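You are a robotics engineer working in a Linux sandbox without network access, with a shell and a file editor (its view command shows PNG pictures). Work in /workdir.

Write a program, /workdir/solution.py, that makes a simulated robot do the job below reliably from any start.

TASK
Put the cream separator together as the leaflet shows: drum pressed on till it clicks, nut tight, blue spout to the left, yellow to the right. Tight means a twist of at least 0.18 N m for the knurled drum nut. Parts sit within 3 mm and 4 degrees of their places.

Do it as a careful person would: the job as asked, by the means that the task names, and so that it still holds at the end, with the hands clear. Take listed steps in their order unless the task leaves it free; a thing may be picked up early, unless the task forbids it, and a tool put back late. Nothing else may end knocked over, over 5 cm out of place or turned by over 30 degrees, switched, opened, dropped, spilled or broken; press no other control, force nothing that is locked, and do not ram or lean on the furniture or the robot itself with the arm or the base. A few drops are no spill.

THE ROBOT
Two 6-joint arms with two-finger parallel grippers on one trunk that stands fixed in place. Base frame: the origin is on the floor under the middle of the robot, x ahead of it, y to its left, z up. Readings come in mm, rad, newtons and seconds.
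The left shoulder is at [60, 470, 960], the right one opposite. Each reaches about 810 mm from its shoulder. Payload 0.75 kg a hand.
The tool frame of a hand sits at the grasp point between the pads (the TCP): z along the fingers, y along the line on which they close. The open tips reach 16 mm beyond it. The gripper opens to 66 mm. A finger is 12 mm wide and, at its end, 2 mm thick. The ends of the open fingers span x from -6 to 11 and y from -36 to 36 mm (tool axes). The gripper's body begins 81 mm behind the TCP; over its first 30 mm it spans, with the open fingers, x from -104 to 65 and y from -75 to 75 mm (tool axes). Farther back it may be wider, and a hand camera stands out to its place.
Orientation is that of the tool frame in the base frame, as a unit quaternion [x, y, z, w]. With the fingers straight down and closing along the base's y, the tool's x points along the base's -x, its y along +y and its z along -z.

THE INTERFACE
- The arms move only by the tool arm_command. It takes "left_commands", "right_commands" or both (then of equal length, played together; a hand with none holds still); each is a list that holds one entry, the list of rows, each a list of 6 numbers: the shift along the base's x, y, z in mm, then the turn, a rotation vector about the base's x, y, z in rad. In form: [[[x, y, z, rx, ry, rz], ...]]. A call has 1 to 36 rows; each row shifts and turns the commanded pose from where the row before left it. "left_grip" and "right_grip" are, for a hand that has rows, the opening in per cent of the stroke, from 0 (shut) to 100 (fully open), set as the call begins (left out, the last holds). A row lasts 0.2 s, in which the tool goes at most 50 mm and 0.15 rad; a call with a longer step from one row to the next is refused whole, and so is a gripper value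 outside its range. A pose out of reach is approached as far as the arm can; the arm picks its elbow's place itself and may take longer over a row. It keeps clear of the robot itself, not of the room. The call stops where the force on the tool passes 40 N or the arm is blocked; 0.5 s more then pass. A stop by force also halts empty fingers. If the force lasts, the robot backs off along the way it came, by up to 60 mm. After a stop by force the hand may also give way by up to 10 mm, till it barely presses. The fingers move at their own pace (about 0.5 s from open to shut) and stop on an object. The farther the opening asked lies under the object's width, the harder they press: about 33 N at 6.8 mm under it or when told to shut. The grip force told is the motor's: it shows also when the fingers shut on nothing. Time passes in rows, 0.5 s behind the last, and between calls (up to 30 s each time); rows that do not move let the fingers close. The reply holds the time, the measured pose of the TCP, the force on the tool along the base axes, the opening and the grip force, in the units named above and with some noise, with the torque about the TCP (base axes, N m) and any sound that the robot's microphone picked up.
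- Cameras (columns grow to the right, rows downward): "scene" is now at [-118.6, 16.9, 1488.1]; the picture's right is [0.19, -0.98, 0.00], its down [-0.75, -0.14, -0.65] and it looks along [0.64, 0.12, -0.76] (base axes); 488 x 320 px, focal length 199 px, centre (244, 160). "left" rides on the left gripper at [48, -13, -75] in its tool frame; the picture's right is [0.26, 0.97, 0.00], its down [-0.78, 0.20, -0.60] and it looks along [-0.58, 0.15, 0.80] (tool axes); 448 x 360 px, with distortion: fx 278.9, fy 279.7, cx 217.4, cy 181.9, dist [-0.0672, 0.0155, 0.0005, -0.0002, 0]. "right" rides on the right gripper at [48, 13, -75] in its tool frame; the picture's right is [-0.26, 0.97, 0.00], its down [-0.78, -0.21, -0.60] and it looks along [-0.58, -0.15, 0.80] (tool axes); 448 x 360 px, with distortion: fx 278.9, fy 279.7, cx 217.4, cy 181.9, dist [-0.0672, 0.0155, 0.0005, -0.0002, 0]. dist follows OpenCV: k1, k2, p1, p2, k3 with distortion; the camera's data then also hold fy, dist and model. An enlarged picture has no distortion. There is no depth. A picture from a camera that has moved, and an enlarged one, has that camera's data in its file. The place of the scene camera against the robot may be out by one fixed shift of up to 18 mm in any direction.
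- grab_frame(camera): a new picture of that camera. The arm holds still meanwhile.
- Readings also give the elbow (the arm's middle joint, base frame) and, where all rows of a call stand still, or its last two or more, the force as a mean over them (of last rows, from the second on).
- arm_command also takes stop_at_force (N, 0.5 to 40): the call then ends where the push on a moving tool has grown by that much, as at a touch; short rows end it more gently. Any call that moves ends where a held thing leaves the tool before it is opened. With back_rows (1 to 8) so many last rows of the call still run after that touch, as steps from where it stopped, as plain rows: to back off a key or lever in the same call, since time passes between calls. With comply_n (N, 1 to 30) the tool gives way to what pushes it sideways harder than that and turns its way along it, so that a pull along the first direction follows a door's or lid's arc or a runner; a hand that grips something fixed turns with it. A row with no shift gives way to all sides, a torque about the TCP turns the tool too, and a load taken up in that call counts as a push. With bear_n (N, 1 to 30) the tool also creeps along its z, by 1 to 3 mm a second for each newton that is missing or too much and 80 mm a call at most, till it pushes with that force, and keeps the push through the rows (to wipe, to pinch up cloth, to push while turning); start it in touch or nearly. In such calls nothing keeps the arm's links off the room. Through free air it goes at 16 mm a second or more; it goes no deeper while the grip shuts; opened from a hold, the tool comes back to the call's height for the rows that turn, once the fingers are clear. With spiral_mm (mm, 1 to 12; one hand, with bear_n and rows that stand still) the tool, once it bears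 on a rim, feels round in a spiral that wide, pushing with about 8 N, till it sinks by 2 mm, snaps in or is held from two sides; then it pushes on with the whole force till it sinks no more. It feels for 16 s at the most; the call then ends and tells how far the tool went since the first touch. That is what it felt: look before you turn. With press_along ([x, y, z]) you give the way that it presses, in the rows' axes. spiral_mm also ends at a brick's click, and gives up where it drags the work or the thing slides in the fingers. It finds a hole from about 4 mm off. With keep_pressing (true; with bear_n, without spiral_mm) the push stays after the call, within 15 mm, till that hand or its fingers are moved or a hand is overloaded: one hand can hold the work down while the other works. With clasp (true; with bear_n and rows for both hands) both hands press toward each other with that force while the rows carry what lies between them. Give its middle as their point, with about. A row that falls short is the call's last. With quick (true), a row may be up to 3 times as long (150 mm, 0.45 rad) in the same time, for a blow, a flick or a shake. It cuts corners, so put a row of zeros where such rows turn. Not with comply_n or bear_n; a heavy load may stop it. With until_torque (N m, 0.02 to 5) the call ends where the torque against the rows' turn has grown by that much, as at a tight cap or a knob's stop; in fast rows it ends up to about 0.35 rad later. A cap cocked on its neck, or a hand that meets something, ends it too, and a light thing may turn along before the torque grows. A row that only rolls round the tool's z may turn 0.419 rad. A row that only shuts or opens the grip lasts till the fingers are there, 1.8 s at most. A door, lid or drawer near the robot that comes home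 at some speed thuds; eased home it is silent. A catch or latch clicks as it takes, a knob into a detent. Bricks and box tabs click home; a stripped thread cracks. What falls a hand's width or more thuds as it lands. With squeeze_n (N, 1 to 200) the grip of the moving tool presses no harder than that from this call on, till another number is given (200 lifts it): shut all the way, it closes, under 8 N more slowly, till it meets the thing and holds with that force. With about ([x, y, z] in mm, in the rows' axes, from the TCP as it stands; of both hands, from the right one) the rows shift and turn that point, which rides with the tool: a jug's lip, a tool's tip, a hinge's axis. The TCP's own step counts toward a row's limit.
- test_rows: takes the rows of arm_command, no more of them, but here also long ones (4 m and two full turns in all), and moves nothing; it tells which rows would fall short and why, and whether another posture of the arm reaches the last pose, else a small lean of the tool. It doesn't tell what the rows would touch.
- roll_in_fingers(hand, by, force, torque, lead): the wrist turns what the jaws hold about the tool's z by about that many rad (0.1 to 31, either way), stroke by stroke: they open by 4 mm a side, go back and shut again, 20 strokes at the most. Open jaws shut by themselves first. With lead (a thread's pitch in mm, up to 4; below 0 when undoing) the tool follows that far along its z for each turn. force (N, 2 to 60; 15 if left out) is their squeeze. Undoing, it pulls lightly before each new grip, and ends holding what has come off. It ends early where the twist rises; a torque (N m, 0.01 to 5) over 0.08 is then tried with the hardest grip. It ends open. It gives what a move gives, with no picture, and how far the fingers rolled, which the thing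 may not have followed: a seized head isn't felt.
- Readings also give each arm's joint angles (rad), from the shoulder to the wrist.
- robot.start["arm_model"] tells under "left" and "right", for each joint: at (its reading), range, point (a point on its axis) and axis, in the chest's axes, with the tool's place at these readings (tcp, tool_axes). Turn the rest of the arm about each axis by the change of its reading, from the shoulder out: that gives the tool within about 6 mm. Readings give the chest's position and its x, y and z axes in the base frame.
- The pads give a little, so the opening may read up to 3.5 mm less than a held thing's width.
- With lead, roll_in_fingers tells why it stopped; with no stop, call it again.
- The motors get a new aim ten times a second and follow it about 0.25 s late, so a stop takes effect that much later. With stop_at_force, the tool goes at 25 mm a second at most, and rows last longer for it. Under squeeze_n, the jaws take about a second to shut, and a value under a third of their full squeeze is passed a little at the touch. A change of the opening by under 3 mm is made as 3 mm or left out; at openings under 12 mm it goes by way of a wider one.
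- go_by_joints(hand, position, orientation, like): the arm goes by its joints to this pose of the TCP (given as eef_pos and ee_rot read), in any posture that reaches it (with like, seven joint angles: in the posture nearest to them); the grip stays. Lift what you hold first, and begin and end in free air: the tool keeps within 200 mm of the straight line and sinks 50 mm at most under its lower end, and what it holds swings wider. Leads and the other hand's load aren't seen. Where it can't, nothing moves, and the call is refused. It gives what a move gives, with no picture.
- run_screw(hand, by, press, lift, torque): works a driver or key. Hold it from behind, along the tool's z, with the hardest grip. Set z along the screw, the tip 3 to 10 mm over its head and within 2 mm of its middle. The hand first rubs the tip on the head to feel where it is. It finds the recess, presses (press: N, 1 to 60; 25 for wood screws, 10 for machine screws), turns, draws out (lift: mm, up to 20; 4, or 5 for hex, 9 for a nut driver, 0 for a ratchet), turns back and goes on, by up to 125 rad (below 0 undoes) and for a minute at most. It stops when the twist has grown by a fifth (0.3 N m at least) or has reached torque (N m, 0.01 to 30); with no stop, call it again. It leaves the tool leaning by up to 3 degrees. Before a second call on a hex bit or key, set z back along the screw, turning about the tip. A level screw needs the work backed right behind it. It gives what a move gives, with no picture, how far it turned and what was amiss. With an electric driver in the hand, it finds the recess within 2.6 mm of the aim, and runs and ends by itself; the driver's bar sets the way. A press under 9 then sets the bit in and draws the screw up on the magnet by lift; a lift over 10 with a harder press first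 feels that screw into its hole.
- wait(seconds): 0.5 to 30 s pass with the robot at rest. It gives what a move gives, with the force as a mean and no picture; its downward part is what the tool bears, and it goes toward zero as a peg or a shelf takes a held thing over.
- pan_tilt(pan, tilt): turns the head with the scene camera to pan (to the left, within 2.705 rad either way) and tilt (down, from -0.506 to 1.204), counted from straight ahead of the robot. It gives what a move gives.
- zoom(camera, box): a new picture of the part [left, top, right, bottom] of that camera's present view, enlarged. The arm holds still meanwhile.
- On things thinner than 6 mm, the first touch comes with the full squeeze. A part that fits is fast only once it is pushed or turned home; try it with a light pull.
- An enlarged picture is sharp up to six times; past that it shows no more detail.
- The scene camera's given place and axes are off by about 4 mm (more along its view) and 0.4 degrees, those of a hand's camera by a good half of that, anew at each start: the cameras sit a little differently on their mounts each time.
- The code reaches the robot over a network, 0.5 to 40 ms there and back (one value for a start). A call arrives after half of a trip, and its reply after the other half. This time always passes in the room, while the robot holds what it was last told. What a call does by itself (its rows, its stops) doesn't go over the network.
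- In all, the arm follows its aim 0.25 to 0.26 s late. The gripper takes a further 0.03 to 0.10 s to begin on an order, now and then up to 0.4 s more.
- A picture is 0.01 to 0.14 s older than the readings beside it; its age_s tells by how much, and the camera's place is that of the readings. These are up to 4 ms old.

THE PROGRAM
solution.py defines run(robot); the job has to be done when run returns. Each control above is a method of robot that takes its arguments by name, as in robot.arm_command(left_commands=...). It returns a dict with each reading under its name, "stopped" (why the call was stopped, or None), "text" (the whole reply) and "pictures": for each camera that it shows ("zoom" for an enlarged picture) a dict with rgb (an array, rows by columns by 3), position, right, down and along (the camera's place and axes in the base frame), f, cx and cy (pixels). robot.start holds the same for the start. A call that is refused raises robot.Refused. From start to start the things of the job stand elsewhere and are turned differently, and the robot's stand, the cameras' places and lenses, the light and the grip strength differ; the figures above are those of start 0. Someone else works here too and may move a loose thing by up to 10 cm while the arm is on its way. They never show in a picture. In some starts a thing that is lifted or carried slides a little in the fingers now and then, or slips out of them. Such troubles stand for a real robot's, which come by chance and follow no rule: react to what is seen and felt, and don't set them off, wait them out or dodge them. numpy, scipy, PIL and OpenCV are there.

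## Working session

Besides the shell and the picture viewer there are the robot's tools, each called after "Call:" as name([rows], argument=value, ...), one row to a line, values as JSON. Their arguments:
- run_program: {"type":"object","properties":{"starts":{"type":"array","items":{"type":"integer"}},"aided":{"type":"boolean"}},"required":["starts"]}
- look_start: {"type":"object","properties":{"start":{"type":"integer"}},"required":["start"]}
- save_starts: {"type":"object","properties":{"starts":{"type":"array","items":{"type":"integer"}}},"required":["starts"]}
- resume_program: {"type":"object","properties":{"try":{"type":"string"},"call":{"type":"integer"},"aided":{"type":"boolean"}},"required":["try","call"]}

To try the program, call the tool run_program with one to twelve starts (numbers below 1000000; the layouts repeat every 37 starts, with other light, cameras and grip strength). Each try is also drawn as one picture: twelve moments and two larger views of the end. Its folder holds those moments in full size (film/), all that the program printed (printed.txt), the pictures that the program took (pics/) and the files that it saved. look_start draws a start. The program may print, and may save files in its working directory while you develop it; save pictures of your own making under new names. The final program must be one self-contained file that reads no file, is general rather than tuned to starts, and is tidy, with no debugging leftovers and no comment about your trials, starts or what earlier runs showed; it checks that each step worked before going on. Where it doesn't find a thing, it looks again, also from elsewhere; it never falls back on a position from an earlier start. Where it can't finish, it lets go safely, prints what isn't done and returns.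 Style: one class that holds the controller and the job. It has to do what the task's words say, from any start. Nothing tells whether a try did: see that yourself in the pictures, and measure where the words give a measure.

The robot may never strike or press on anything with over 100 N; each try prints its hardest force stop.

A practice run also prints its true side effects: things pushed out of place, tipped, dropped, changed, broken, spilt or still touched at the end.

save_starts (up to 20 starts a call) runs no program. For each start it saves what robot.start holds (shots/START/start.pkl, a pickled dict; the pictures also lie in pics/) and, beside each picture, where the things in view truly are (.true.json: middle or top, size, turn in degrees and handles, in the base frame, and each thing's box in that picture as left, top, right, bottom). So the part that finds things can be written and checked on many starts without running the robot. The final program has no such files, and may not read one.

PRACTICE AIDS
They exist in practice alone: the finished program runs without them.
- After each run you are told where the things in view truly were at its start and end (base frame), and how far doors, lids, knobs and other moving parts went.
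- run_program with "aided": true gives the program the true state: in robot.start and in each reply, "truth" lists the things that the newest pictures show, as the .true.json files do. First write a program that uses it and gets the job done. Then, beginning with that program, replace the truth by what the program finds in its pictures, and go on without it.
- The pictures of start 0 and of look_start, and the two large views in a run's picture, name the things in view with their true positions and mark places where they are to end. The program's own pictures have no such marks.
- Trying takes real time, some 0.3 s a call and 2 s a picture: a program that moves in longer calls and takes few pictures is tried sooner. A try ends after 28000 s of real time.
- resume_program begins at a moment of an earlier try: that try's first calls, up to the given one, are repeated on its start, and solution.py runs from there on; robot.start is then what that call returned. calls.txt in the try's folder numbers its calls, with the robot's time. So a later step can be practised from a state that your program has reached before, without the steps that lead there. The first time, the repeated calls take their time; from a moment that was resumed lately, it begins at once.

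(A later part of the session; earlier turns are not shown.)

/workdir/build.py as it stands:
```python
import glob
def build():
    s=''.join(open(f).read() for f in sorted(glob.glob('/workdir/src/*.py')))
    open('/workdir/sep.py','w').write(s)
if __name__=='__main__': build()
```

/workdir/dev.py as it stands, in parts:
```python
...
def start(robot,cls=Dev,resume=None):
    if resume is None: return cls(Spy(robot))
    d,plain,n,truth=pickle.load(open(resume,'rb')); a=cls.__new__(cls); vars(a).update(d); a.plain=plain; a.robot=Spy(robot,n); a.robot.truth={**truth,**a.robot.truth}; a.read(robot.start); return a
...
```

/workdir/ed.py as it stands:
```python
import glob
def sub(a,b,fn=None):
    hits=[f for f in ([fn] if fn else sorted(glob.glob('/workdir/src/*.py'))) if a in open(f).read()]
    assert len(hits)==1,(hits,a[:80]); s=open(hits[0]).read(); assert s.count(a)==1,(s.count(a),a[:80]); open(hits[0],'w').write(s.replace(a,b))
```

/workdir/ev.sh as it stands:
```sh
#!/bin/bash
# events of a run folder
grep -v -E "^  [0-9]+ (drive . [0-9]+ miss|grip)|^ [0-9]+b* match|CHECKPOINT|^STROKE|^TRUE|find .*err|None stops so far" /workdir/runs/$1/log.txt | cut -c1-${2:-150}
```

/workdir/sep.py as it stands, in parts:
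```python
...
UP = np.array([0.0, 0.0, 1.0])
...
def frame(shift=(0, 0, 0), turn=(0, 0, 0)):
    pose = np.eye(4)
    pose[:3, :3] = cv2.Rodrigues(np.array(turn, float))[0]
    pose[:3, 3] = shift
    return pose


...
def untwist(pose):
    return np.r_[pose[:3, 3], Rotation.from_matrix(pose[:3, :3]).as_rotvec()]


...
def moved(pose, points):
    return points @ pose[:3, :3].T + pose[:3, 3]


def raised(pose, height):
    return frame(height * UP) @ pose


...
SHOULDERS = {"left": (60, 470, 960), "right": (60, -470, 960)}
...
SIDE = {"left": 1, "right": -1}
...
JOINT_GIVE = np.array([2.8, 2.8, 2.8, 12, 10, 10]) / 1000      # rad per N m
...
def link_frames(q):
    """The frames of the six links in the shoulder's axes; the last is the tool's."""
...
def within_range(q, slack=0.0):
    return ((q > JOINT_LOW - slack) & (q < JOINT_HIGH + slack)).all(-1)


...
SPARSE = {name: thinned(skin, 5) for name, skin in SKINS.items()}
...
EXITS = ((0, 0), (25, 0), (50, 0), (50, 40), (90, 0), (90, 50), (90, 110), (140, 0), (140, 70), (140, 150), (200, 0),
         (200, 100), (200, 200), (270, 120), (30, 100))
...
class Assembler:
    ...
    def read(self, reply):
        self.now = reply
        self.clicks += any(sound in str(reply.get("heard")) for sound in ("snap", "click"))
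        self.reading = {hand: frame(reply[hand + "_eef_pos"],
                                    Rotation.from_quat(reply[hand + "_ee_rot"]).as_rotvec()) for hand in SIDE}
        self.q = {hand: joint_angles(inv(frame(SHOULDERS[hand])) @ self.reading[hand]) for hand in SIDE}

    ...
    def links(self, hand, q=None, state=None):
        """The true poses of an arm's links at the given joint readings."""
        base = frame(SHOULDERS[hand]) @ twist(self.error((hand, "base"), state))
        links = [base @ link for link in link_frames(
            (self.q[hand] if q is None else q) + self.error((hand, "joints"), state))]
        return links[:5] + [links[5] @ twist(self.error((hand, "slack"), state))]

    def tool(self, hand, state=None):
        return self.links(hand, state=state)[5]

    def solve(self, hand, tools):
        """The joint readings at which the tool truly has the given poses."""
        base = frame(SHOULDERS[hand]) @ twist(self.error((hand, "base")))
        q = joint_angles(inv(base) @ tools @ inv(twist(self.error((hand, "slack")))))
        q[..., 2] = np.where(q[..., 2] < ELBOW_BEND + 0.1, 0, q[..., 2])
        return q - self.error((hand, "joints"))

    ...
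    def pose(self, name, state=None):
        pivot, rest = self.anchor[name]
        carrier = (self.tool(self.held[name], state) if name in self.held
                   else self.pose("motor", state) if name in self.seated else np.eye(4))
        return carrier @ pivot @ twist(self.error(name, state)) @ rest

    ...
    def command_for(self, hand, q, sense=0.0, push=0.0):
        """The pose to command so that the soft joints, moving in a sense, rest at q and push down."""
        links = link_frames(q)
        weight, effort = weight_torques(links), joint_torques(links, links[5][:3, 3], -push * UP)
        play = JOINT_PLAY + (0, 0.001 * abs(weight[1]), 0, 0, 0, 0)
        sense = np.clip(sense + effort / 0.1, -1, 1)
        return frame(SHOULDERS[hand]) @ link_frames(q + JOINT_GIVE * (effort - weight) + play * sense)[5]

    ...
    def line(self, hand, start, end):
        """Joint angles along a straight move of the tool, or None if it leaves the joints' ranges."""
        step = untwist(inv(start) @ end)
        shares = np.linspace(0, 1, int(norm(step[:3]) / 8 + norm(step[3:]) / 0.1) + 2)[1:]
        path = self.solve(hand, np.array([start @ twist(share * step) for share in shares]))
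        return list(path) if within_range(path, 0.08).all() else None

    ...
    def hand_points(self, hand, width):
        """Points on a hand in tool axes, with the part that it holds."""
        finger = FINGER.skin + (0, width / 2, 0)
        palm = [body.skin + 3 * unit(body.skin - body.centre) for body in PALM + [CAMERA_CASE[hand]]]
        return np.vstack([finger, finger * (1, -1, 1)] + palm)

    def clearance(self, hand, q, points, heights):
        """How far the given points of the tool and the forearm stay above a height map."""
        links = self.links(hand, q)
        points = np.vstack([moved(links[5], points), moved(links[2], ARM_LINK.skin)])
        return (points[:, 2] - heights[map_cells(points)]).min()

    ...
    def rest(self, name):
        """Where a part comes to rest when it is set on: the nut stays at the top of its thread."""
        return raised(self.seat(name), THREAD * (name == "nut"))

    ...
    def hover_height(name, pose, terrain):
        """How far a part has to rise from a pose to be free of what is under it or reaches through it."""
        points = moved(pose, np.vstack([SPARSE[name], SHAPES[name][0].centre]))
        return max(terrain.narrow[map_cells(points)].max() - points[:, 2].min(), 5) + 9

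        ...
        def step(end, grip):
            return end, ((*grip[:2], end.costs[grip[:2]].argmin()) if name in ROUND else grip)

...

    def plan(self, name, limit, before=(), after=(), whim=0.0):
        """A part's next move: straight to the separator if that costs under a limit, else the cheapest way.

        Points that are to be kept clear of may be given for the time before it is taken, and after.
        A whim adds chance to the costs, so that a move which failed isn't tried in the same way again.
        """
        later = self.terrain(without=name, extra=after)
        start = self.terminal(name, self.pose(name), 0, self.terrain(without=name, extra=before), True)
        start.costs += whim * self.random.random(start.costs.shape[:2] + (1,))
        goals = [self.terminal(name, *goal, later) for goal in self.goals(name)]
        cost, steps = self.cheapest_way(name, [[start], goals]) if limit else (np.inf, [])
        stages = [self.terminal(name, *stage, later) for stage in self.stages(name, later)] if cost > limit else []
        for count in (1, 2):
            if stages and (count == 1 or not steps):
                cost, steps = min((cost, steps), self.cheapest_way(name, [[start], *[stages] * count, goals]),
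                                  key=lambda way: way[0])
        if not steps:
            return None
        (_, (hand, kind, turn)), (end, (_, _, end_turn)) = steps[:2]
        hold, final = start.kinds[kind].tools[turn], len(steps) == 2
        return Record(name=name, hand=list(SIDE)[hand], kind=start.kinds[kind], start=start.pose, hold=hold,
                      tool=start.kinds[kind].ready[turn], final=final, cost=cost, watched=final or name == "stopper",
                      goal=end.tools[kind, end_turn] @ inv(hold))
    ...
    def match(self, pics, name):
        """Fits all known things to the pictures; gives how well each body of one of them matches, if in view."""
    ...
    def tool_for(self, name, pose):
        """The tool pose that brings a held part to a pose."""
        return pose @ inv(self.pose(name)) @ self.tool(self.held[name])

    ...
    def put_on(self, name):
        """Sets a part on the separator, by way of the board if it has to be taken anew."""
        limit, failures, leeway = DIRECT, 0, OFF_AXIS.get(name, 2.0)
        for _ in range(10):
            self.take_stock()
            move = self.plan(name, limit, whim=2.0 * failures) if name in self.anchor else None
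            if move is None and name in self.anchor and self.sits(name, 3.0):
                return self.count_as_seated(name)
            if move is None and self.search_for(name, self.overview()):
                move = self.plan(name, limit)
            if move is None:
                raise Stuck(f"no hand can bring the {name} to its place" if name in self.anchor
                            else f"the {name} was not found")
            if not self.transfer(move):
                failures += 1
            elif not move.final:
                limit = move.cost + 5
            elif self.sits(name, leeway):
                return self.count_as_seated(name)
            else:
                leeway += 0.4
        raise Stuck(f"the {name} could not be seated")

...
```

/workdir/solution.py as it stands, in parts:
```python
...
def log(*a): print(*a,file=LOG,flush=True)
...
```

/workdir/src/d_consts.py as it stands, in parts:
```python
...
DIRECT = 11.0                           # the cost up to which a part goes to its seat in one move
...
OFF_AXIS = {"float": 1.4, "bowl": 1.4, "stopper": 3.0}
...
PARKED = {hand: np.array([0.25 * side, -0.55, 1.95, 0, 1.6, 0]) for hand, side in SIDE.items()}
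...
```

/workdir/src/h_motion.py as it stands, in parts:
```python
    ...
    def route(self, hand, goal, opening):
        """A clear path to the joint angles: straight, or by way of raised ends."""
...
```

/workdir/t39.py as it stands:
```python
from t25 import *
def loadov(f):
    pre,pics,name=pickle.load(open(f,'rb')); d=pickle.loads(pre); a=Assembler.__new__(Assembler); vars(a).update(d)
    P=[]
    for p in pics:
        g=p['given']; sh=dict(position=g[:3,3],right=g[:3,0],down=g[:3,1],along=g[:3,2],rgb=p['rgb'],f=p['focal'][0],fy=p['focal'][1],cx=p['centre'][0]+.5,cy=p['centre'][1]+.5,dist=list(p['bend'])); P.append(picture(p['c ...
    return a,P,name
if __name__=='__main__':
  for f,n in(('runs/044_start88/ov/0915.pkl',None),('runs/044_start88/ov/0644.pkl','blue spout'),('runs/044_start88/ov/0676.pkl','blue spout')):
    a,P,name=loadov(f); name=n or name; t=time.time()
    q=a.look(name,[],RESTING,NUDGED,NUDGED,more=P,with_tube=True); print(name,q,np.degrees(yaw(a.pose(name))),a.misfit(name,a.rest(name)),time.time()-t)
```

```bash
cd /workdir && cat > e1.py <<'E'
from ed import sub
sub('''def unit(vectors):''','''def step_between(start, end):
    """The shift and the turn, in the base's axes, that take one pose to another."""
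    return np.r_[(end - start)[:3, 3], untwist(end @ inv(start))[3:]]


def stepped(pose, step):
    return frame(pose[:3, 3] + step[:3], step[3:]) @ frame(-pose[:3, 3]) @ pose


def unit(vectors):''')
sub('''        return frame(SHOULDERS[hand]) @ link_frames(q + JOINT_GIVE * (effort - weight) + play * sense)[5]
''','''        tool = link_frames(q + JOINT_GIVE * (effort - weight) + play * sense)[5]
        return stepped(frame(SHOULDERS[hand]) @ tool, self.trim[hand])

    def start_afresh(self, hands):
        """Takes the commanded poses to be those that hold the arms where they rest."""
        for hand in hands:
            self.trim[hand] = np.zeros(6)
            self.aim[hand] = self.command_for(hand, self.q[hand])
''')
sub('''            step = np.r_[(pose - self.aim[hand])[:3, 3], untwist(pose @ inv(self.aim[hand]))[3:]]
''','''            step = step_between(self.aim[hand], pose)
''')
sub('''            if self.now["stopped"] or "out of reach" in self.now["text"]:
                for halted in SIDE if self.now["stopped"] else [hand]:
                    self.aim[halted], self.trim[halted] = self.command_for(halted, self.q[halted]), np.zeros(6)
                return False
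        return True
''','''            if self.now["stopped"]:
                self.start_afresh(SIDE)
                return False
            if "out of reach" in self.now["text"]:
                self.read(self.robot.arm_command(**{hand + "_commands": [np.zeros((4, 6)).tolist()]}))
                self.start_afresh([hand])
                return False
        return True

    def learn(self, hand, q):
        """Trims the commands by a share of what the arm has missed a posture by, unless something holds it back."""
        miss = step_between(self.reading[hand], frame(SHOULDERS[hand]) @ link_frames(q)[5])
        if np.dot(self.now[hand + "_contact_force"], unit(miss[:3])) > -12:
            self.trim[hand] = self.trim[hand] + 0.3 * miss / max(1, norm(miss[:3]) / 8, norm(miss[3:]) / 0.025)
''')
sub('''self.command_for(hand, q + self.trim[hand], sense, push)''','''self.command_for(hand, q, sense, push)''')
sub('''            lesson = 0.3 * np.clip(fine[-1] - self.q[hand], -0.012, 0.012)
            self.trim[hand] = np.clip(self.trim[hand] + lesson, -0.03, 0.03)
''','''            self.learn(hand, fine[-1])
''')
sub('''self.command_for(hand, self.q[hand] + self.trim[hand])''','''self.command_for(hand, self.q[hand])''')
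sub('''        self.aim = {hand: self.command_for(hand, self.q[hand]) for hand in SIDE}
        self.trim = {hand: np.zeros(6) for hand in SIDE}
''','''        self.aim = {}           # hand -> the pose last commanded
        self.trim = {}          # hand -> the step that is added to its commands
        self.start_afresh(SIDE)
''')
sub('''self.trim[stroke.hand].copy()''','''self.trim[stroke.hand]''')
E
cp -r src old/src_047; PYTHONPATH=. python e1.py && python build.py && grep -n "trim" sep.py
cat > t65.py <<'E'
from t39 import *
a,P,name=loadov('runs/047_start173/ov/1058.pkl')
a.match(P,name)
hand='right'; q=a.q[hand]; print(q, a.tool(hand), a.pose('stopper'), a.pose('motor')[:3,3])
terrain=a.terrain(hand)
hp=a.hand_points(hand,43.1); pp=moved(inv(a.tool(hand))@a.pose('stopper'),SPARSE['stopper'])
points=np.vstack([hp,pp]); tool=a.tool(hand)
homeward = unit(np.r_[SHOULDERS[hand][:2] - tool[:2, 3], 0])
print('start clearance',a.clearance(hand,q,points,terrain.narrow),a.clearance(hand,q,pp,terrain.narrow))
for rise,back in EXITS:
    out=[]
    for aside in (0,25,-25,70,-70):
        path=a.line(hand,tool,frame(rise*UP+back*homeward+aside*np.cross(UP,homeward))@tool)
        out.append('unreach' if path is None else '%.0f/%.0f'%(a.clearance(hand,path[-1],points,terrain.wide),min(a.clearance(hand,p,points,terrain.narrow) for p in path)))
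    print(rise,back,out)
E
OMP_NUM_THREADS=1 python t65.py
```

```text
586:        self.trim = {}          # hand -> the step that is added to its commands
962:        return stepped(frame(SHOULDERS[hand]) @ tool, self.trim[hand])
967:            self.trim[hand] = np.zeros(6)
993:            self.trim[hand] = self.trim[hand] + 0.3 * miss / max(1, norm(miss[:3]) / 8, norm(miss[3:]) / 0.025)
1896:        hand, felt, trim = stroke.hand, [], self.trim[stroke.hand]
1904:        self.trim[hand] = trim      # what was learnt on the way back doesn't hold for the way on
[ 1.09  1.04  0.88 -0.57  1.02 -1.71] [[  0.83  -0.07   0.56 440.14]
 [ -0.07  -1.    -0.01  47.83]
 [  0.56  -0.03  -0.83 793.85]
 [  0.     0.     0.     1.  ]] [[ -0.08  -0.    -1.   545.86]
 [ -1.    -0.02   0.08  39.8 ]
 [ -0.02   1.     0.   784.61]
 [  0.     0.     0.     1.  ]] [ 525.48 -118.69  758.  ]
start clearance 2.79197537623088 2.79197537623088
0 0 ['-121/3', '-123/-107', '6/17', '-276/-234', '6/17']
25 0 ['-96/9', '-98/-82', '31/22', '-251/-209', '31/20']
50 0 ['-71/10', '-73/-57', '56/24', '-226/-184', '56/22']
50 40 ['-76/-93', '-223/-99', '-62/-65', '-228/-220', '7/21']
90 0 ['-31/10', '-33/-24', '96/25', '-186/-144', '96/23']
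90 50 ['-36/-88', '-188/-91', '96/-69', '-188/-194', '44/23']
90 110 ['-188/-194', '-188/-207', '-182/-93', '-186/-222', '34/-75']
140 0 ['19/11', '17/11', '146/11', '-136/-94', '146/24']
140 70 ['-135/-81', '-138/-143', '125/-72', '-136/-173', '84/24']
140 150 ['-138/-183', '-137/-197', '-135/-91', '-136/-209', '84/-87']
200 0 ['unreach', '77/10', 'unreach', '-76/-40', 'unreach']
200 100 ['-78/-94', '-78/-135', '164/-76', '-76/-165', '144/24']
200 200 ['-75/-178', '-78/-191', '144/-156', '-78/-202', '144/-88']
270 120 ['-8/-80', '-4/-112', '-5/-72', '-6/-148', '214/-46']
30 100 ['-248/-238', '-248/-245', '-6/-106', '-246/-250', '-26/-19']
```

```bash
cd /workdir && cat > t65.py <<'E'
from t39 import *
np.set_printoptions(precision=2,suppress=True,linewidth=220)
for tag in ('1058','1085','1111','1141'):
    a,P,name=loadov(f'runs/047_start173/ov/{tag}.pkl')
    a.match(P,name); move=a.move
    hand='right'
    rise=a.hover_height(name, move.goal, a.terrain(without=name))
    G=a.tool_for(name, raised(move.goal, rise)); q=a.solve(hand,G); print(tag,'rise',rise,'q',q,within_range(q),'planned',a.solve(hand,raised(move.goal@move.hold,rise)),'now',a.q[hand])
    print('hold change',untwist(inv(move.hold)@inv(a.pose(name))@a.tool(hand)))
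    terrain=a.terrain(hand)
    hp=a.hand_points(hand,43.1); pp=moved(inv(a.tool(hand))@a.pose('stopper'),SPARSE['stopper'])
    points=np.vstack([hp,pp]); tool=a.links(hand,q)[5]
    homeward = unit(np.r_[SHOULDERS[hand][:2] - tool[:2, 3], 0])
    print('goal clearance',a.clearance(hand,q,points,terrain.narrow),a.clearance(hand,q,pp,terrain.narrow))
    for rise,back in EXITS[:6]:
        out=[]
        for aside in (0,25,-25,70,-70):
            path=a.line(hand,tool,frame(rise*UP+back*homeward+aside*np.cross(UP,homeward))@tool)
            out.append('unreach' if path is None else '%.0f/%.0f'%(a.clearance(hand,path[-1],points,terrain.wide),min(a.clearance(hand,p,points,terrain.narrow) for p in path)))
        print(rise,back,out)
E
OMP_NUM_THREADS=1 python t65.py
```

```text
1058 rise 28.198193359374955 q [ 0.88  0.28  1.35 -0.85  0.97  1.18] True planned [ 0.87  0.29  1.34 -0.81  0.97  1.15] now [ 1.09  1.04  0.88 -0.57  1.02 -1.71]
hold change [ 0.52 -0.16 -0.74  0.01 -0.02 -0.  ]
goal clearance 9.004211425781364 9.004211425781364
0 0 ['-2/9', '-2/9', '-2/9', '-60/3', '-60/4']
25 0 ['23/15', '23/14', '23/14', '-35/12', '-35/11']
50 0 ['48/16', '48/16', '48/16', '-10/14', '-10/14']
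50 40 ['61/15', '55/15', '55/15', '-10/4', '-10/1']
90 0 ['88/17', '88/17', '88/17', '30/15', '30/15']
90 50 ['91/16', '85/15', '87/15', '30/15', '30/15']
1085 rise 28.216992187499955 q [ 0.88  0.28  1.36 -0.86  0.96  1.2 ] True planned [ 0.87  0.29  1.34 -0.81  0.97  1.15] now [ 1.09  1.02  0.88 -0.57  1.01 -1.71]
hold change [ 1.01 -0.2  -0.23  0.01 -0.03  0.  ]
goal clearance 9.004028320312159 9.004028320312159
0 0 ['-2/9', '-2/9', '-2/9', '-60/3', '-60/4']
25 0 ['23/15', '23/14', '23/14', '-35/12', '-35/11']
50 0 ['48/16', '48/16', '48/16', '-10/14', '-10/14']
50 40 ['61/15', '55/15', '55/15', '-10/4', '-10/1']
90 0 ['88/17', '88/17', '88/17', '30/15', '30/15']
90 50 ['91/16', '85/15', '87/15', '30/15', '30/15']
1111 rise 28.23756103515609 q [ 0.84  0.33  1.2  -0.62  1.08  1.  ] True planned [ 0.83  0.35  1.16 -0.57  1.11  0.94] now [ 1.13  1.04  0.94 -0.8   1.02 -1.49]
hold change [ 1.21 -0.46 -0.3   0.   -0.04  0.01]
goal clearance 9.004028320312273 9.004028320312273
0 0 ['-2/9', '-2/9', '-2/9', '-60/3', '-60/4']
25 0 ['23/15', '23/14', '23/14', '-35/12', '-35/11']
50 0 ['48/16', '48/16', '48/16', '-10/14', '-10/14']
50 40 ['61/15', '55/15', '55/15', '-10/4', '-10/1']
90 0 ['88/17', '88/17', '88/17', '30/15', '30/15']
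90 50 ['91/16', '85/15', '87/15', '30/15', '30/15']
1141 rise 28.25117187499984 q [ 0.87  0.29  1.31 -0.77  1.    1.12] True planned [ 0.85  0.31  1.25 -0.68  1.03  1.04] now [ 1.11  1.02  0.93 -0.7   1.01 -1.57]
hold change [ 2.42 -0.48 -1.5   0.01 -0.05  0.  ]
goal clearance 9.004150390624773 9.004150390624773
0 0 ['-2/9', '-2/9', '-2/9', '-60/3', '-60/4']
25 0 ['23/15', '23/14', '23/14', '-35/12', '-35/11']
50 0 ['48/16', '48/16', '48/16', '-10/14', '-10/14']
50 40 ['61/15', '55/15', '55/15', '-10/4', '-10/1']
90 0 ['88/17', '88/17', '88/17', '30/15', '30/15']
90 50 ['91/16', '85/15', '87/15', '30/15', '30/15']
```

```bash
cd /workdir && cat > e2.py <<'E'
from ed import sub
sub('''        for detour in ([], [PARKED[hand] * (0, 1, 1, 1, 1, 1) + (goal[0], 0, 0, 0, 0, 0)], [PARKED[hand]]):
''','''        here, there = (np.r_[q[0], PARKED[hand][1:]] for q in (self.q[hand], goal))
        for detour in ([], [there], [PARKED[hand]], [here, there]):
''')
E
PYTHONPATH=. python e2.py && python build.py && cat > t66.py <<'E'
from t39 import *
np.set_printoptions(precision=2,suppress=True,linewidth=220)
for tag in ('1058','1085','1111','1141'):
    a,P,name=loadov(f'runs/047_start173/ov/{tag}.pkl')
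    a.match(P,name); move=a.move
    hand='right'
    rise=a.hover_height(name, move.goal, a.terrain(without=name))
    G=a.tool_for(name, raised(move.goal, rise)); q=a.solve(hand,G); t=time.time()
    r=a.route(hand,q,43.1); print(tag,None if r is None else len(r),time.time()-t)
    if r is not None: print(np.array([b for a_,b in zip(r,r[1:]) if abs(a_-b).max()>0.2]))
E
OMP_NUM_THREADS=1 python t66.py
```

```text
1058 27 2.190410852432251
[[ 1.09 -0.55  1.95  0.    1.6   0.  ]
 [ 0.88 -0.55  1.95  0.    1.6   0.  ]
 [ 0.88  0.32  1.   -0.72  1.18  0.92]]
1085 27 2.289872646331787
[[ 1.09 -0.55  1.95  0.    1.6   0.  ]
 [ 0.88 -0.55  1.95  0.    1.6   0.  ]
 [ 0.88  0.31  1.02 -0.73  1.17  0.93]]
1111 31 1.487612009048462
[[ 1.13 -0.55  1.95  0.    1.6   0.  ]
 [ 0.84 -0.55  1.95  0.    1.6   0.  ]
 [ 0.84  0.42  0.76 -0.55  1.37  0.77]]
1141 31 1.270519495010376
[[ 1.11 -0.55  1.95  0.    1.6   0.  ]
 [ 0.87 -0.55  1.95  0.    1.6   0.  ]
 [ 0.87  0.34  0.93 -0.66  1.24  0.87]]
```

```bash
cd /workdir && cat > e3.py <<'E'
from ed import sub
sub('''    def plan(self, name, limit, before=(), after=(), whim=0.0):''','''    def plan(self, name, limit, before=(), after=(), whim=0.0, failed=()):''')
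sub('''        A whim adds chance to the costs, so that a move which failed isn't tried in the same way again.
''','''        A whim adds chance to the costs, and a hand costs more for each time that it is listed as having failed,
        so that a move isn't tried in the same way again and again.
''')
sub('''        start.costs += whim * self.random.random(start.costs.shape[:2] + (1,))
''','''        start.costs += whim * self.random.random(start.costs.shape[:2] + (1,))
        start.costs += [[[2.5 * failed.count(hand)]] for hand in SIDE]
''')
sub('''        limit, failures, leeway = DIRECT, 0, OFF_AXIS.get(name, 2.0)
        for _ in range(10):''','''        limit, failed, leeway = DIRECT, [], OFF_AXIS.get(name, 2.0)
        for _ in range(14):''')
sub('''whim=2.0 * failures) if''','''whim=2.0 * len(failed), failed=failed) if''')
sub('''                failures += 1
            elif not move.final:
                limit = move.cost + 5
''','''                failed.append(move.hand)
            elif not move.final:
                limit, failed = move.cost + 5, []
''')
E
PYTHONPATH=. python e3.py && python build.py; ./ev.sh 047_start157 200 | tail -32; ./ev.sh 047_start178 200 | head -30; ./ev.sh 047_start165 200 | tail -12
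```

```text
PLAN cone right w22 tilt 24->30 final True cost 1.1 0.1s
TRANSFER cone True [0.62 0.38 0.36 0.  ]
PLAN cover left w35 tilt 38->38 final True cost 1.1 0.1s
TRANSFER cover True [0.7  0.24 0.14 0.  ]
PLAN nut right w29 tilt 30->30 final True cost 1.0 0.1s
TRANSFER nut True [0.4  0.15 0.6  0.  ]
 265 BEAR_DOWN None
 564 ASTRAY ['float'] [('flo', np.float64(0.28), 72)]
 570 ASTRAY ['float'] [('flo', np.float64(0.29), 72)]
HEADING 0.1
PLAN stopper left w12 tilt 65->65 final True cost 4.9 0.5s
PLAN blue spout right w3 tilt 30->30 final True cost 3.6 0.1s
TRANSFER blue spout True [0.69 0.33 0.39 0.09]
PLAN yellow spout right w3 tilt 23->23 final True cost 1.9 0.1s
TRANSFER yellow spout True [0.78 0.51 0.25 0.16]
PLAN chamber right w3 tilt 30->30 final True cost 0.6 0.1s
TRANSFER chamber True [0.31 0.91 0.23 0.  ]
PLAN float left w43 tilt 3->15 final False cost 9.5 0.4s
TRANSFER float True 
PLAN float right w43 tilt 30->30 final True cost 0.4 0.1s
TRANSFER float True [2.15 0.11 0.55 0.  ]
PLAN float right w43 tilt 30->30 final True cost 0.5 0.1s
TRANSFER float True [1.2  0.05 0.7  0.  ]
PLAN bowl left w4 tilt 37->38 final True cost 1.5 0.1s
TRANSFER bowl True [0.16 0.55 0.39 0.  ]
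PLAN stopper left w12 tilt 65->65 final True cost 4.8 0.5s
 1006 PRESS True
TRANSFER stopper True [0.66 0.7  0.14 0.  ]
INSPECT []
EST blu[-0.5 -0.6]-179.8 yel[-1.1 -0.2]0.1 cha[-1.5  0.7] flo[-1.7  2. ] bow[-1.3  1.2] sto[-1.1  0.7]90.3
TRU blu[-1.  0.]-180/886 yel[-2.  0.]0/912 cha[-2.  1.]-129/943 flo[-3.  2.]47/949 bow[-2.  1.]-61/1000 sto[-3.  1.]-89/1018 motor [516.0, -27.0] -90.0
END calls 1039 real 2626s sim 1129s cpu 110s {'pan_tilt': (1, 1), 'grab_frame': (55, 30), 'wait': (14, 13), 'arm_command': (555, 2173), 'zoom': (414, 209)}
 10 find leaflet 5.9 1s (220.1 -246.5 -6.2 tilt 29.4 -6.9 yaw -12.8) 
PLAN stopper left w12 tilt 55->55 final False cost 19.4 7.6s
PLAN stopper right w12 tilt 65->65 final False cost 15.3 4.9s
PLAN drum right w14 tilt 17->15 final True cost 0.2 0.1s
   !77 arm_command None heard: snap
 77 PRESS True
TRANSFER drum True [0.08 0.36 0.03 0.  ]
PLAN cone right w22 tilt 15->15 final True cost 0.2 0.1s
TRANSFER cone True [0.59 0.35 0.52 0.  ]
PLAN cover right w35 tilt 15->15 final True cost 0.4 0.1s
 171 ALIGN False
 171 INSERT False
 174 PUT_BACK None
TRANSFER cover False 
PLAN cover right w35 tilt 15->15 final True cost 0.4 0.1s
TRANSFER cover True [0.53 0.52 0.14 0.  ]
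PLAN nut right w29 tilt 15->15 final True cost 0.2 0.1s
 272 LOWER False
TRANSFER nut True [0.05 0.26 0.35 0.  ]
 310 BEAR_DOWN None
 518 SETTLE False
 568 BEAR_DOWN None
 652 BEAR_DOWN None
HEADING 0.4
PLAN stopper left w44 tilt 55->55 final False cost 15.8 3.9s
PLAN blue spout right w3 tilt 8->8 final True cost 0.7 0.1s
TRANSFER blue spout True [0.1  0.05 0.24 0.01]
PLAN yellow spout right w50 tilt 15->15 final True cost 0.7 0.1s
TRANSFER yellow spout True [0.31 0.17 0.14 0.05]
PLAN chamber right w3 tilt 8->8 final True cost 0.1 0.1s
TRANSFER float True [0.44 0.37 0.26 0.  ]
PLAN bowl left w4 tilt 23->23 final True cost 0.3 0.1s
TRANSFER bowl True [0.56 0.19 0.25 0.  ]
PLAN stopper left w9 tilt 42->42 final False cost 20.5 4.7s
TRANSFER stopper True 
PLAN stopper left w44 tilt 38->55 final True cost 3.0 0.8s
 1094 PRESS True
TRANSFER stopper True [0.21 0.74 0.26 0.  ]
INSPECT []
EST blu[ 0.6 -0.1]178.3 yel[0.  0.8]-0.1 cha[ 0.4 -0.3] flo[0.5 0.3] bow[-0.2 -0.5] sto[ 0.6 -0.9]92.1
TRU blu[2. 0.]178/886 yel[0. 1.]0/912 cha[0. 0.]-112/943 flo[1. 0.]136/949 bow[0. 0.]-139/1000 sto[-1. -1.]-87/1018 motor [515.0, 77.0] -90.0
END calls 1128 real 2765s sim 1259s cpu 134s {'grab_frame': (64, 31), 'arm_command': (647, 2309), 'zoom': (401, 182), 'wait': (15, 16), 'pan_tilt': (1, 1)}
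```

```bash
cd /workdir && cat > t67.py <<'E'
import glob,re,numpy as np
np.set_printoptions(precision=1,suppress=True,linewidth=220)
rows=[]
for run in sorted(glob.glob('runs/04[3-7]_start*')):
    try: log=open(run+'/log.txt').read()
    except: continue
    e=re.findall(r'^EST (.*)$',log,re.M); t=re.findall(r'^TRU (.*)$',log,re.M)
    if not e or not t: continue
    f=lambda s:{m[1]:np.array(m[2].split(),float) for m in re.finditer(r'(blu|yel|cha|flo|bow|sto)\[([^\]]*)\]',s)}
    E,T=f(e[-1]),f(t[-1])
    if len(T)<6: continue
    n=lambda D:np.array([np.linalg.norm(D[k]) for k in E])
    rows.append((n(E),n(T),np.array([T[k]-E[k] for k in E])))
    if n(T).max()>2.5: print(run[5:],'est',n(E),'true',n(T),len(e))
print(len(rows)); A=np.array([r[1] for r in rows]); print('true rms',np.sqrt((A**2).mean(0)),'est rms',np.sqrt((np.array([r[0] for r in rows])**2).mean(0)))
D=np.array([r[2] for r in rows]); print('bias',D.mean(0).T); print('sd',D.std(0).T)
E
python t67.py; cat runs/047_start157/ev* 2>/dev/null | head; ls runs/047_start157 | grep -v ck_; ls shots | head -3; python - <<'E'
import json,glob
f=sorted(glob.glob('/workdir/shots/*/pics/*scene*.true.json'))[0]
print(f); print(open(f).read()[:2500])
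E
```

```text
043_start72 est [1.3 1.5 1.6 1.2 1.  1.1] true [2.  2.2 2.2 4.1 1.4 2.2] 1
043_start94 est [1.1 0.5 1.1 2.6 1.  0.9] true [2.  0.  1.  3.  1.4 1. ] 1
044_start88 est [0.7 1.4 1.2 0.5 0.5 1.1] true [11.   1.4  1.   0.   0.   1.4] 1
044_start91 est [1.2 0.4 1.1 3.  0.5 0.6] true [1.4 0.  1.  2.8 0.  0. ] 1
044_start96 est [1.2 2.  1.2 0.6 1.2 1.9] true [2.  3.2 2.  0.  2.  2. ] 1
045_start78 est [0.2 0.3 1.3 2.5 1.3 1.3] true [1.  0.  1.4 3.6 1.4 2.2] 2
045_start88 est [0.2 0.4 1.2 1.4 1.6 1.1] true [1.  1.4 2.2 3.  2.2 2.8] 1
046_start112 est [0.6 1.1 1.7 1.4 1.4 1.5] true [0.  1.  2.2 1.4 2.  3. ] 1
046_start131 est [0.4 0.4 1.3 2.8 0.6 1.1] true [1.  1.4 1.  2.8 0.  1. ] 1
047_start157 est [0.8 1.1 1.7 2.6 1.8 1.3] true [1.  2.  2.2 3.6 2.2 3.2] 1
51
true rms [2.  1.2 1.3 1.9 1.3 1.6] est rms [0.8 1.  1.1 1.6 1.1 1.2]
bias [[-0.2 -0.1 -0.3 -0.5 -0.3 -0.7]
 [ 0.5  0.1  0.3  0.1  0.   0.2]]
sd [[1.6 0.5 0.5 1.  0.5 0.7]
 [0.6 0.4 0.4 0.8 0.4 0.6]]
calls.txt
film
film.png
log.txt
ov
pics
printed.txt
rec.pkl
solution.py
0
1
10
/workdir/shots/0/pics/000_scene.true.json
{"time_s": 0.0, "things": [{"name": "dividing cone", "centre": [400.0, -12.0, 775.0], "size": [52.0, 52.0, 34.0], "yaw": -90.0, "tilt": 0, "foot_top_z": [758.0, 792.0], "box": [264, 173, 276, 184]}, {"name": "drum cover", "centre": [411.0, -130.0, 780.0], "size": [58.0, 58.0, 44.0], "yaw": 51.0, "tilt": 0, "foot_top_z": [758.0, 802.0], "box": [290, 172, 304, 187]}, {"name": "skim milk spout", "centre": [605.0, -215.0, 774.0], "size": [120.0, 201.0, 32.0], "yaw": 0.0, "tilt": 0, "foot_top_z": [758.0, 790.0], "box": [295, 138, 338, 159]}, {"name": "cream spout", "centre": [401.0, -286.0, 774.0], "size": [120.0, 186.0, 32.0], "yaw": 107.0, "tilt": 0, "foot_top_z": [758.0, 790.0], "box": [323, 169,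 356, 208]}, {"name": "float chamber", "centre": [420.0, 197.0, 779.0], "size": [120.0, 120.0, 42.0], "yaw": -90.0, "tilt": 0, "foot_top_z": [758.0, 800.0], "box": [210, 153, 238, 178]}, {"name": "milk float", "centre": [408.0, 403.0, 769.0], "size": [43.0, 43.0, 23.0], "yaw": 18.0, "tilt": 0, "foot_top_z": [758.0, 781.0], "box": [175, 158, 186, 167]}, {"name": "separator bowl", "centre": [580.0, 323.0, 800.0], "size": [184.0, 184.0, 84.0], "yaw": -90.0, "tilt": 0, "foot_top_z": [758.0, 842.0], "box": [187, 117, 226, 149]}, {"name": "milk stopper", "centre": [695.0, 107.0, 802.0], "size": [44.0, 20.0, 104.0], "yaw": -122.0, "tilt": 0, "foot_top_z": [750.0, 854.0], "box": [250, 115, 258, 133]}, {"name": "separator drum", "centre": [400.0, 75.0, 792.0], "size": [58.0, 58.0, 69.0], "yaw": -90.0, "tilt": 0, "foot_top_z": [758.0, 827.0], "box": [244, 165, 257, 181]}, {"name": "knurled drum nut", "centre": [490.0, -100.0, 764.0], "size": [29.0, 29.0, 12.0], "yaw": -90.0, "tilt": 0, "foot_top_z": [758.0, 770.0], "box": [288, 163, 294, 169]}, {"name": "separator motor", "centre": [565.0, 25.0, 820.0], "size": [152.0, 152.0, 124.0], "yaw": -90.0, "tilt": 0, "foot_top_z": [758.0, 882.0], "box": [250, 125, 282, 162]}, {"name": "dairy board", "centre": [515.0, 25.0, 764.0], "size": [800.0, 330.0, 28.0], "yaw": -90.0, "tilt": 0, "foot_top_z": [750.0, 778.0], "box": [172, 130, 358, 204]}]}
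```

```bash
cd /workdir && sed -n 1,170p src/b_shapes.py | grep -n -A3 -E '"(chamber|float|bowl|stopper)"' | cut -c1-170; for r in 043_start72 043_start94 044_start91 045_start78 045_start88 046_start131 047_start157; do echo == $r; grep -E "^TRUE (float|chamber|bowl)|^TRANSFER (float|bowl)|^TRU " runs/$r/log.txt | cut -c1-150; done
```

```text
71:    "chamber": [lathe([(0, 0, 0), (54.5, 0, 0), (54.5, 6.5, 0), (60, 6.5, 1), (60, 42.1, 1), (57.1, 42.1, 1),
72-                       (57.1, 12, 0), (26.3, 12, 0), (26.3, 24, 1), (23.5, 24, 1), (23.5, 16, 0), (0, 16, 0)])],
73:    "float": [lathe([(0, 0, 0), (19.6, 0, 0), (21.6, 2, 1), (21.6, 16, 1), (19.6, 18.1, 1), (3.9, 18.1, 0),
74-                     (3.9, 22, 0), (3, 23.1, 1), (0, 23.1, 0)])],
75:    "bowl": [lathe([(0, 0, 0), (54.7, 0, 1), (54.7, 6.5, 0), (57.1, 6.5, 0), (91.8, 42.1, 1), (91.8, 84, 1),
76-                    (88.1, 84, 1), (88.1, 42.8, 1), (57, 10.2, 1), (11.8, 10.2, 0), (11.8, 26.3, 1), (7.8, 26.3, 1),
77-                    (7.8, 8, 0), (0, 8, 0)])],
78:    "stopper": [lathe([(0, 0, 0), (5.7, 0, 1), (5.7, 18.5, 0), (10, 18.5, 1), (10, 22.3, 1), (4.85, 22.3, 0),
79-                       (4.85, 86.8, 0), (0, 86.8, 0)]), box((-21.7, 21.7), (-5.8, 5.8), (86.8, 104.2), rounding=2.5)],
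80-}
81-
== 043_start72
TRUE chamber [ -1.   1. 164.] yaw -108.0 tilt 0 foot [164. 206.] motor [516.0, -75.0, 820.0] -90.0
TRANSFER float True [0.26 0.26 0.2  0.  ]
TRUE float [ -1.   -0.  179.5] yaw 89.0 tilt 0 foot [180. 203.] motor [516.0, -75.0, 820.0] -90.0
TRANSFER bowl True [1.79 0.17 0.16 0.  ]
TRUE bowl [ -3.   0. 200.] yaw 178.0 tilt 0 foot [200. 284.] motor [516.0, -75.0, 820.0] -90.0
TRANSFER bowl True [0.92 0.26 0.25 0.  ]
TRUE bowl [ -2.   0. 200.] yaw 179.0 tilt 0 foot [200. 284.] motor [516.0, -75.0, 820.0] -90.0
TRU blu[0. 2.]-180/886 yel[1. 2.]2/912 cha[-1.  2.]-107/943 flo[1. 4.]94/949 bow[-1.  1.]179/1000 sto[-1.  2.]-91/1018 motor [516.0, -75.0] -90.0
== 043_start94
TRUE chamber [-142.  121.   -0.] yaw -97.0 tilt 0 foot [ 0. 42.] motor [616.0, -25.0, 820.0] -90.0
TRUE chamber [ -0.   0. 164.] yaw -89.0 tilt 0 foot [164. 206.] motor [616.0, -25.0, 820.0] -90.0
TRANSFER float True [2.21 0.03 0.24 0.  ]
TRUE float [  0.    3.  179.5] yaw -162.0 tilt 0 foot [180. 203.] motor [616.0, -25.0, 820.0] -90.0
TRANSFER float True [0.51 0.   0.19 0.  ]
TRUE float [  0.    1.  179.5] yaw -162.0 tilt 0 foot [180. 203.] motor [616.0, -25.0, 820.0] -90.0
TRANSFER bowl True 
TRUE bowl [-168.  152.    0.] yaw -130.0 tilt 0 foot [ 0. 84.] motor [616.0, -25.0, 820.0] -90.0
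TRANSFER bowl False 
TRUE bowl [-165.  150.    0.] yaw -132.0 tilt 0 foot [ 0. 84.] motor [616.0, -25.0, 820.0] -90.0
TRANSFER bowl True [0.79 0.01 0.04 0.  ]
TRUE bowl [ -2.   0. 200.] yaw -172.0 tilt 0 foot [200. 284.] motor [616.0, -25.0, 820.0] -90.0
TRANSFER bowl True [0.09 0.03 0.13 0.  ]
TRUE bowl [ -1.   0. 200.] yaw -171.0 tilt 0 foot [200. 284.] motor [616.0, -25.0, 820.0] -90.0
TRU blu[-2.  0.]-179/886 yel[0. 0.]0/912 cha[-1.  0.]-89/943 flo[-3.  0.]-160/949 bow[-1. -1.]-171/1000 sto[-1.  0.]-130/1018 motor [616.0, -25.0] -90
== 044_start91
TRUE chamber [  1.   1. 164.] yaw -113.0 tilt 0 foot [164. 206.] motor [513.0, 75.0, 820.0] -90.0
TRANSFER float True [1.41 0.3  0.38 0.  ]
TRUE float [ -2.    1.  179.5] yaw 124.0 tilt 0 foot [180. 203.] motor [513.0, 75.0, 820.0] -90.0
TRANSFER float True [0.45 0.08 0.44 0.  ]
TRUE float [ -2.   -0.  179.5] yaw 124.0 tilt 0 foot [180. 203.] motor [513.0, 75.0, 820.0] -90.0
TRANSFER bowl True [0.47 0.26 0.24 0.  ]
TRUE bowl [  1.  -1. 200.] yaw -140.0 tilt 0 foot [200. 284.] motor [513.0, 75.0, 820.0] -90.0
TRU blu[-1.  1.]180/886 yel[0. 0.]0/912 cha[ 0. -1.]-113/943 flo[ 2. -2.]124/949 bow[0. 0.]-140/1000 sto[0. 0.]-89/1018 motor [513.0, 75.0] -90.0
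== 045_start78
TRUE chamber [ -1.   0. 164.] yaw -90.0 tilt 0 foot [164. 206.] motor [514.0, -25.0, 820.0] -90.0
TRANSFER float True [1.85 0.15 0.55 0.  ]
TRUE float [ -2.   -0.  179.5] yaw 57.0 tilt 0 foot [180. 203.] motor [514.0, -25.0, 820.0] -90.0
TRANSFER bowl True [0.98 0.01 0.33 0.  ]
TRUE bowl [  1.   1. 200.] yaw -20.0 tilt 0 foot [200. 284.] motor [514.0, -25.0, 820.0] -90.0
TRANSFER bowl True [0.57 0.04 0.26 0.  ]
TRUE bowl [ -1.  -1. 200.] yaw -20.0 tilt 0 foot [200. 284.] motor [514.0, -25.0, 820.0] -90.0
TRU blu[0. 1.]180/886 yel[0. 0.]1/912 cha[-1. -1.]-90/943 flo[-3. -2.]58/949 bow[-1. -2.]-20/1000 sto[-2. -2.]-87/1018 motor [514.0, -25.0] -90.0
TRANSFER bowl True [0.45 0.07 0.2  0.  ]
TRUE bowl [ -1.  -1. 200.] yaw -21.0 tilt 0 foot [200. 284.] motor [514.0, -25.0, 820.0] -90.0
TRU blu[0. 1.]180/886 yel[0. 0.]1/912 cha[-1. -1.]-90/943 flo[-3. -2.]58/949 bow[-1. -1.]-21/1000 sto[-2. -1.]-87/1018 motor [514.0, -25.0] -90.0
== 045_start88
TRUE chamber [ -1.   0. 164.] yaw -91.0 tilt 0 foot [164. 206.] motor [515.0, -26.0, 820.0] -90.0
TRANSFER float True [0.58 0.27 0.37 0.  ]
TRUE float [  0.    0.  179.5] yaw -109.0 tilt 0 foot [180. 203.] motor [515.0, -26.0, 820.0] -90.0
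TRANSFER bowl True [0.69 0.28 0.22 0.  ]
TRUE bowl [ -1.   2. 200.] yaw 170.0 tilt 0 foot [200. 284.] motor [515.0, -26.0, 820.0] -90.0
TRU blu[0. 1.]180/886 yel[-1.  1.]0/912 cha[-2.  1.]-91/943 flo[-3.  0.]-109/949 bow[-1.  2.]170/1000 sto[-2.  2.]-90/1018 motor [515.0, -26.0] -90.0
== 046_start131
TRUE chamber [-166.  154.   -0.] yaw -91.0 tilt 0 foot [ 0. 42.] motor [615.0, -27.0, 820.0] -91.0
TRUE chamber [  0.   0. 164.] yaw -110.0 tilt 0 foot [164. 206.] motor [615.0, -27.0, 820.0] -91.0
TRANSFER float True [0.72 0.24 0.16 0.  ]
TRUE float [  0.    0.  179.5] yaw -162.0 tilt 0 foot [180. 203.] motor [615.0, -27.0, 820.0] -91.0
TRANSFER bowl True 
TRUE bowl [-165.  122.    0.] yaw -129.0 tilt 0 foot [ 0. 84.] motor [615.0, -27.0, 820.0] -91.0
TRANSFER bowl False [2.14 0.15 0.22 0.  ]
TRUE bowl [ -4.  -4. 200.] yaw -105.0 tilt 0 foot [200. 284.] motor [615.0, -27.0, 820.0] -91.0
TRANSFER bowl True [0.87 0.01 0.1  0.  ]
TRUE bowl [ -1.   1. 200.] yaw -106.0 tilt 0 foot [200. 284.] motor [615.0, -27.0, 820.0] -91.0
TRANSFER bowl True [0.56 0.13 0.19 0.  ]
TRUE bowl [  0.   0. 200.] yaw -107.0 tilt 0 foot [200. 284.] motor [615.0, -27.0, 820.0] -91.0
TRU blu[ 0. -1.]178/886 yel[-1. -1.]0/912 cha[1. 0.]-109/943 flo[2. 2.]-170/949 bow[0. 0.]-107/1000 sto[0. 1.]87/1018 motor [615.0, -27.0] -91.0
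== 047_start157
TRUE chamber [ -2.   0. 164.] yaw -129.0 tilt 0 foot [164. 206.] motor [516.0, -27.0, 820.0] -90.0
TRANSFER float True 
TRUE float [-119.   123.    -0.5] yaw 67.0 tilt 0 foot [ 0. 23.] motor [516.0, -27.0, 820.0] -90.0
TRANSFER float True [2.15 0.11 0.55 0.  ]
TRUE float [ -3.   -0.  179.5] yaw 46.0 tilt 0 foot [180. 203.] motor [516.0, -27.0, 820.0] -90.0
TRANSFER float True [1.2  0.05 0.7  0.  ]
TRUE float [ -2.    1.  179.5] yaw 47.0 tilt 0 foot [180. 203.] motor [516.0, -27.0, 820.0] -90.0
TRANSFER bowl True [0.16 0.55 0.39 0.  ]
TRUE bowl [ -2.   1. 200.] yaw -61.0 tilt 0 foot [200. 284.] motor [516.0, -27.0, 820.0] -90.0
TRU blu[-1.  0.]-180/886 yel[-2.  0.]0/912 cha[-2.  1.]-129/943 flo[-3.  2.]47/949 bow[-2.  1.]-61/1000 sto[-3.  1.]-89/1018 motor [516.0, -27.0] -90.
```

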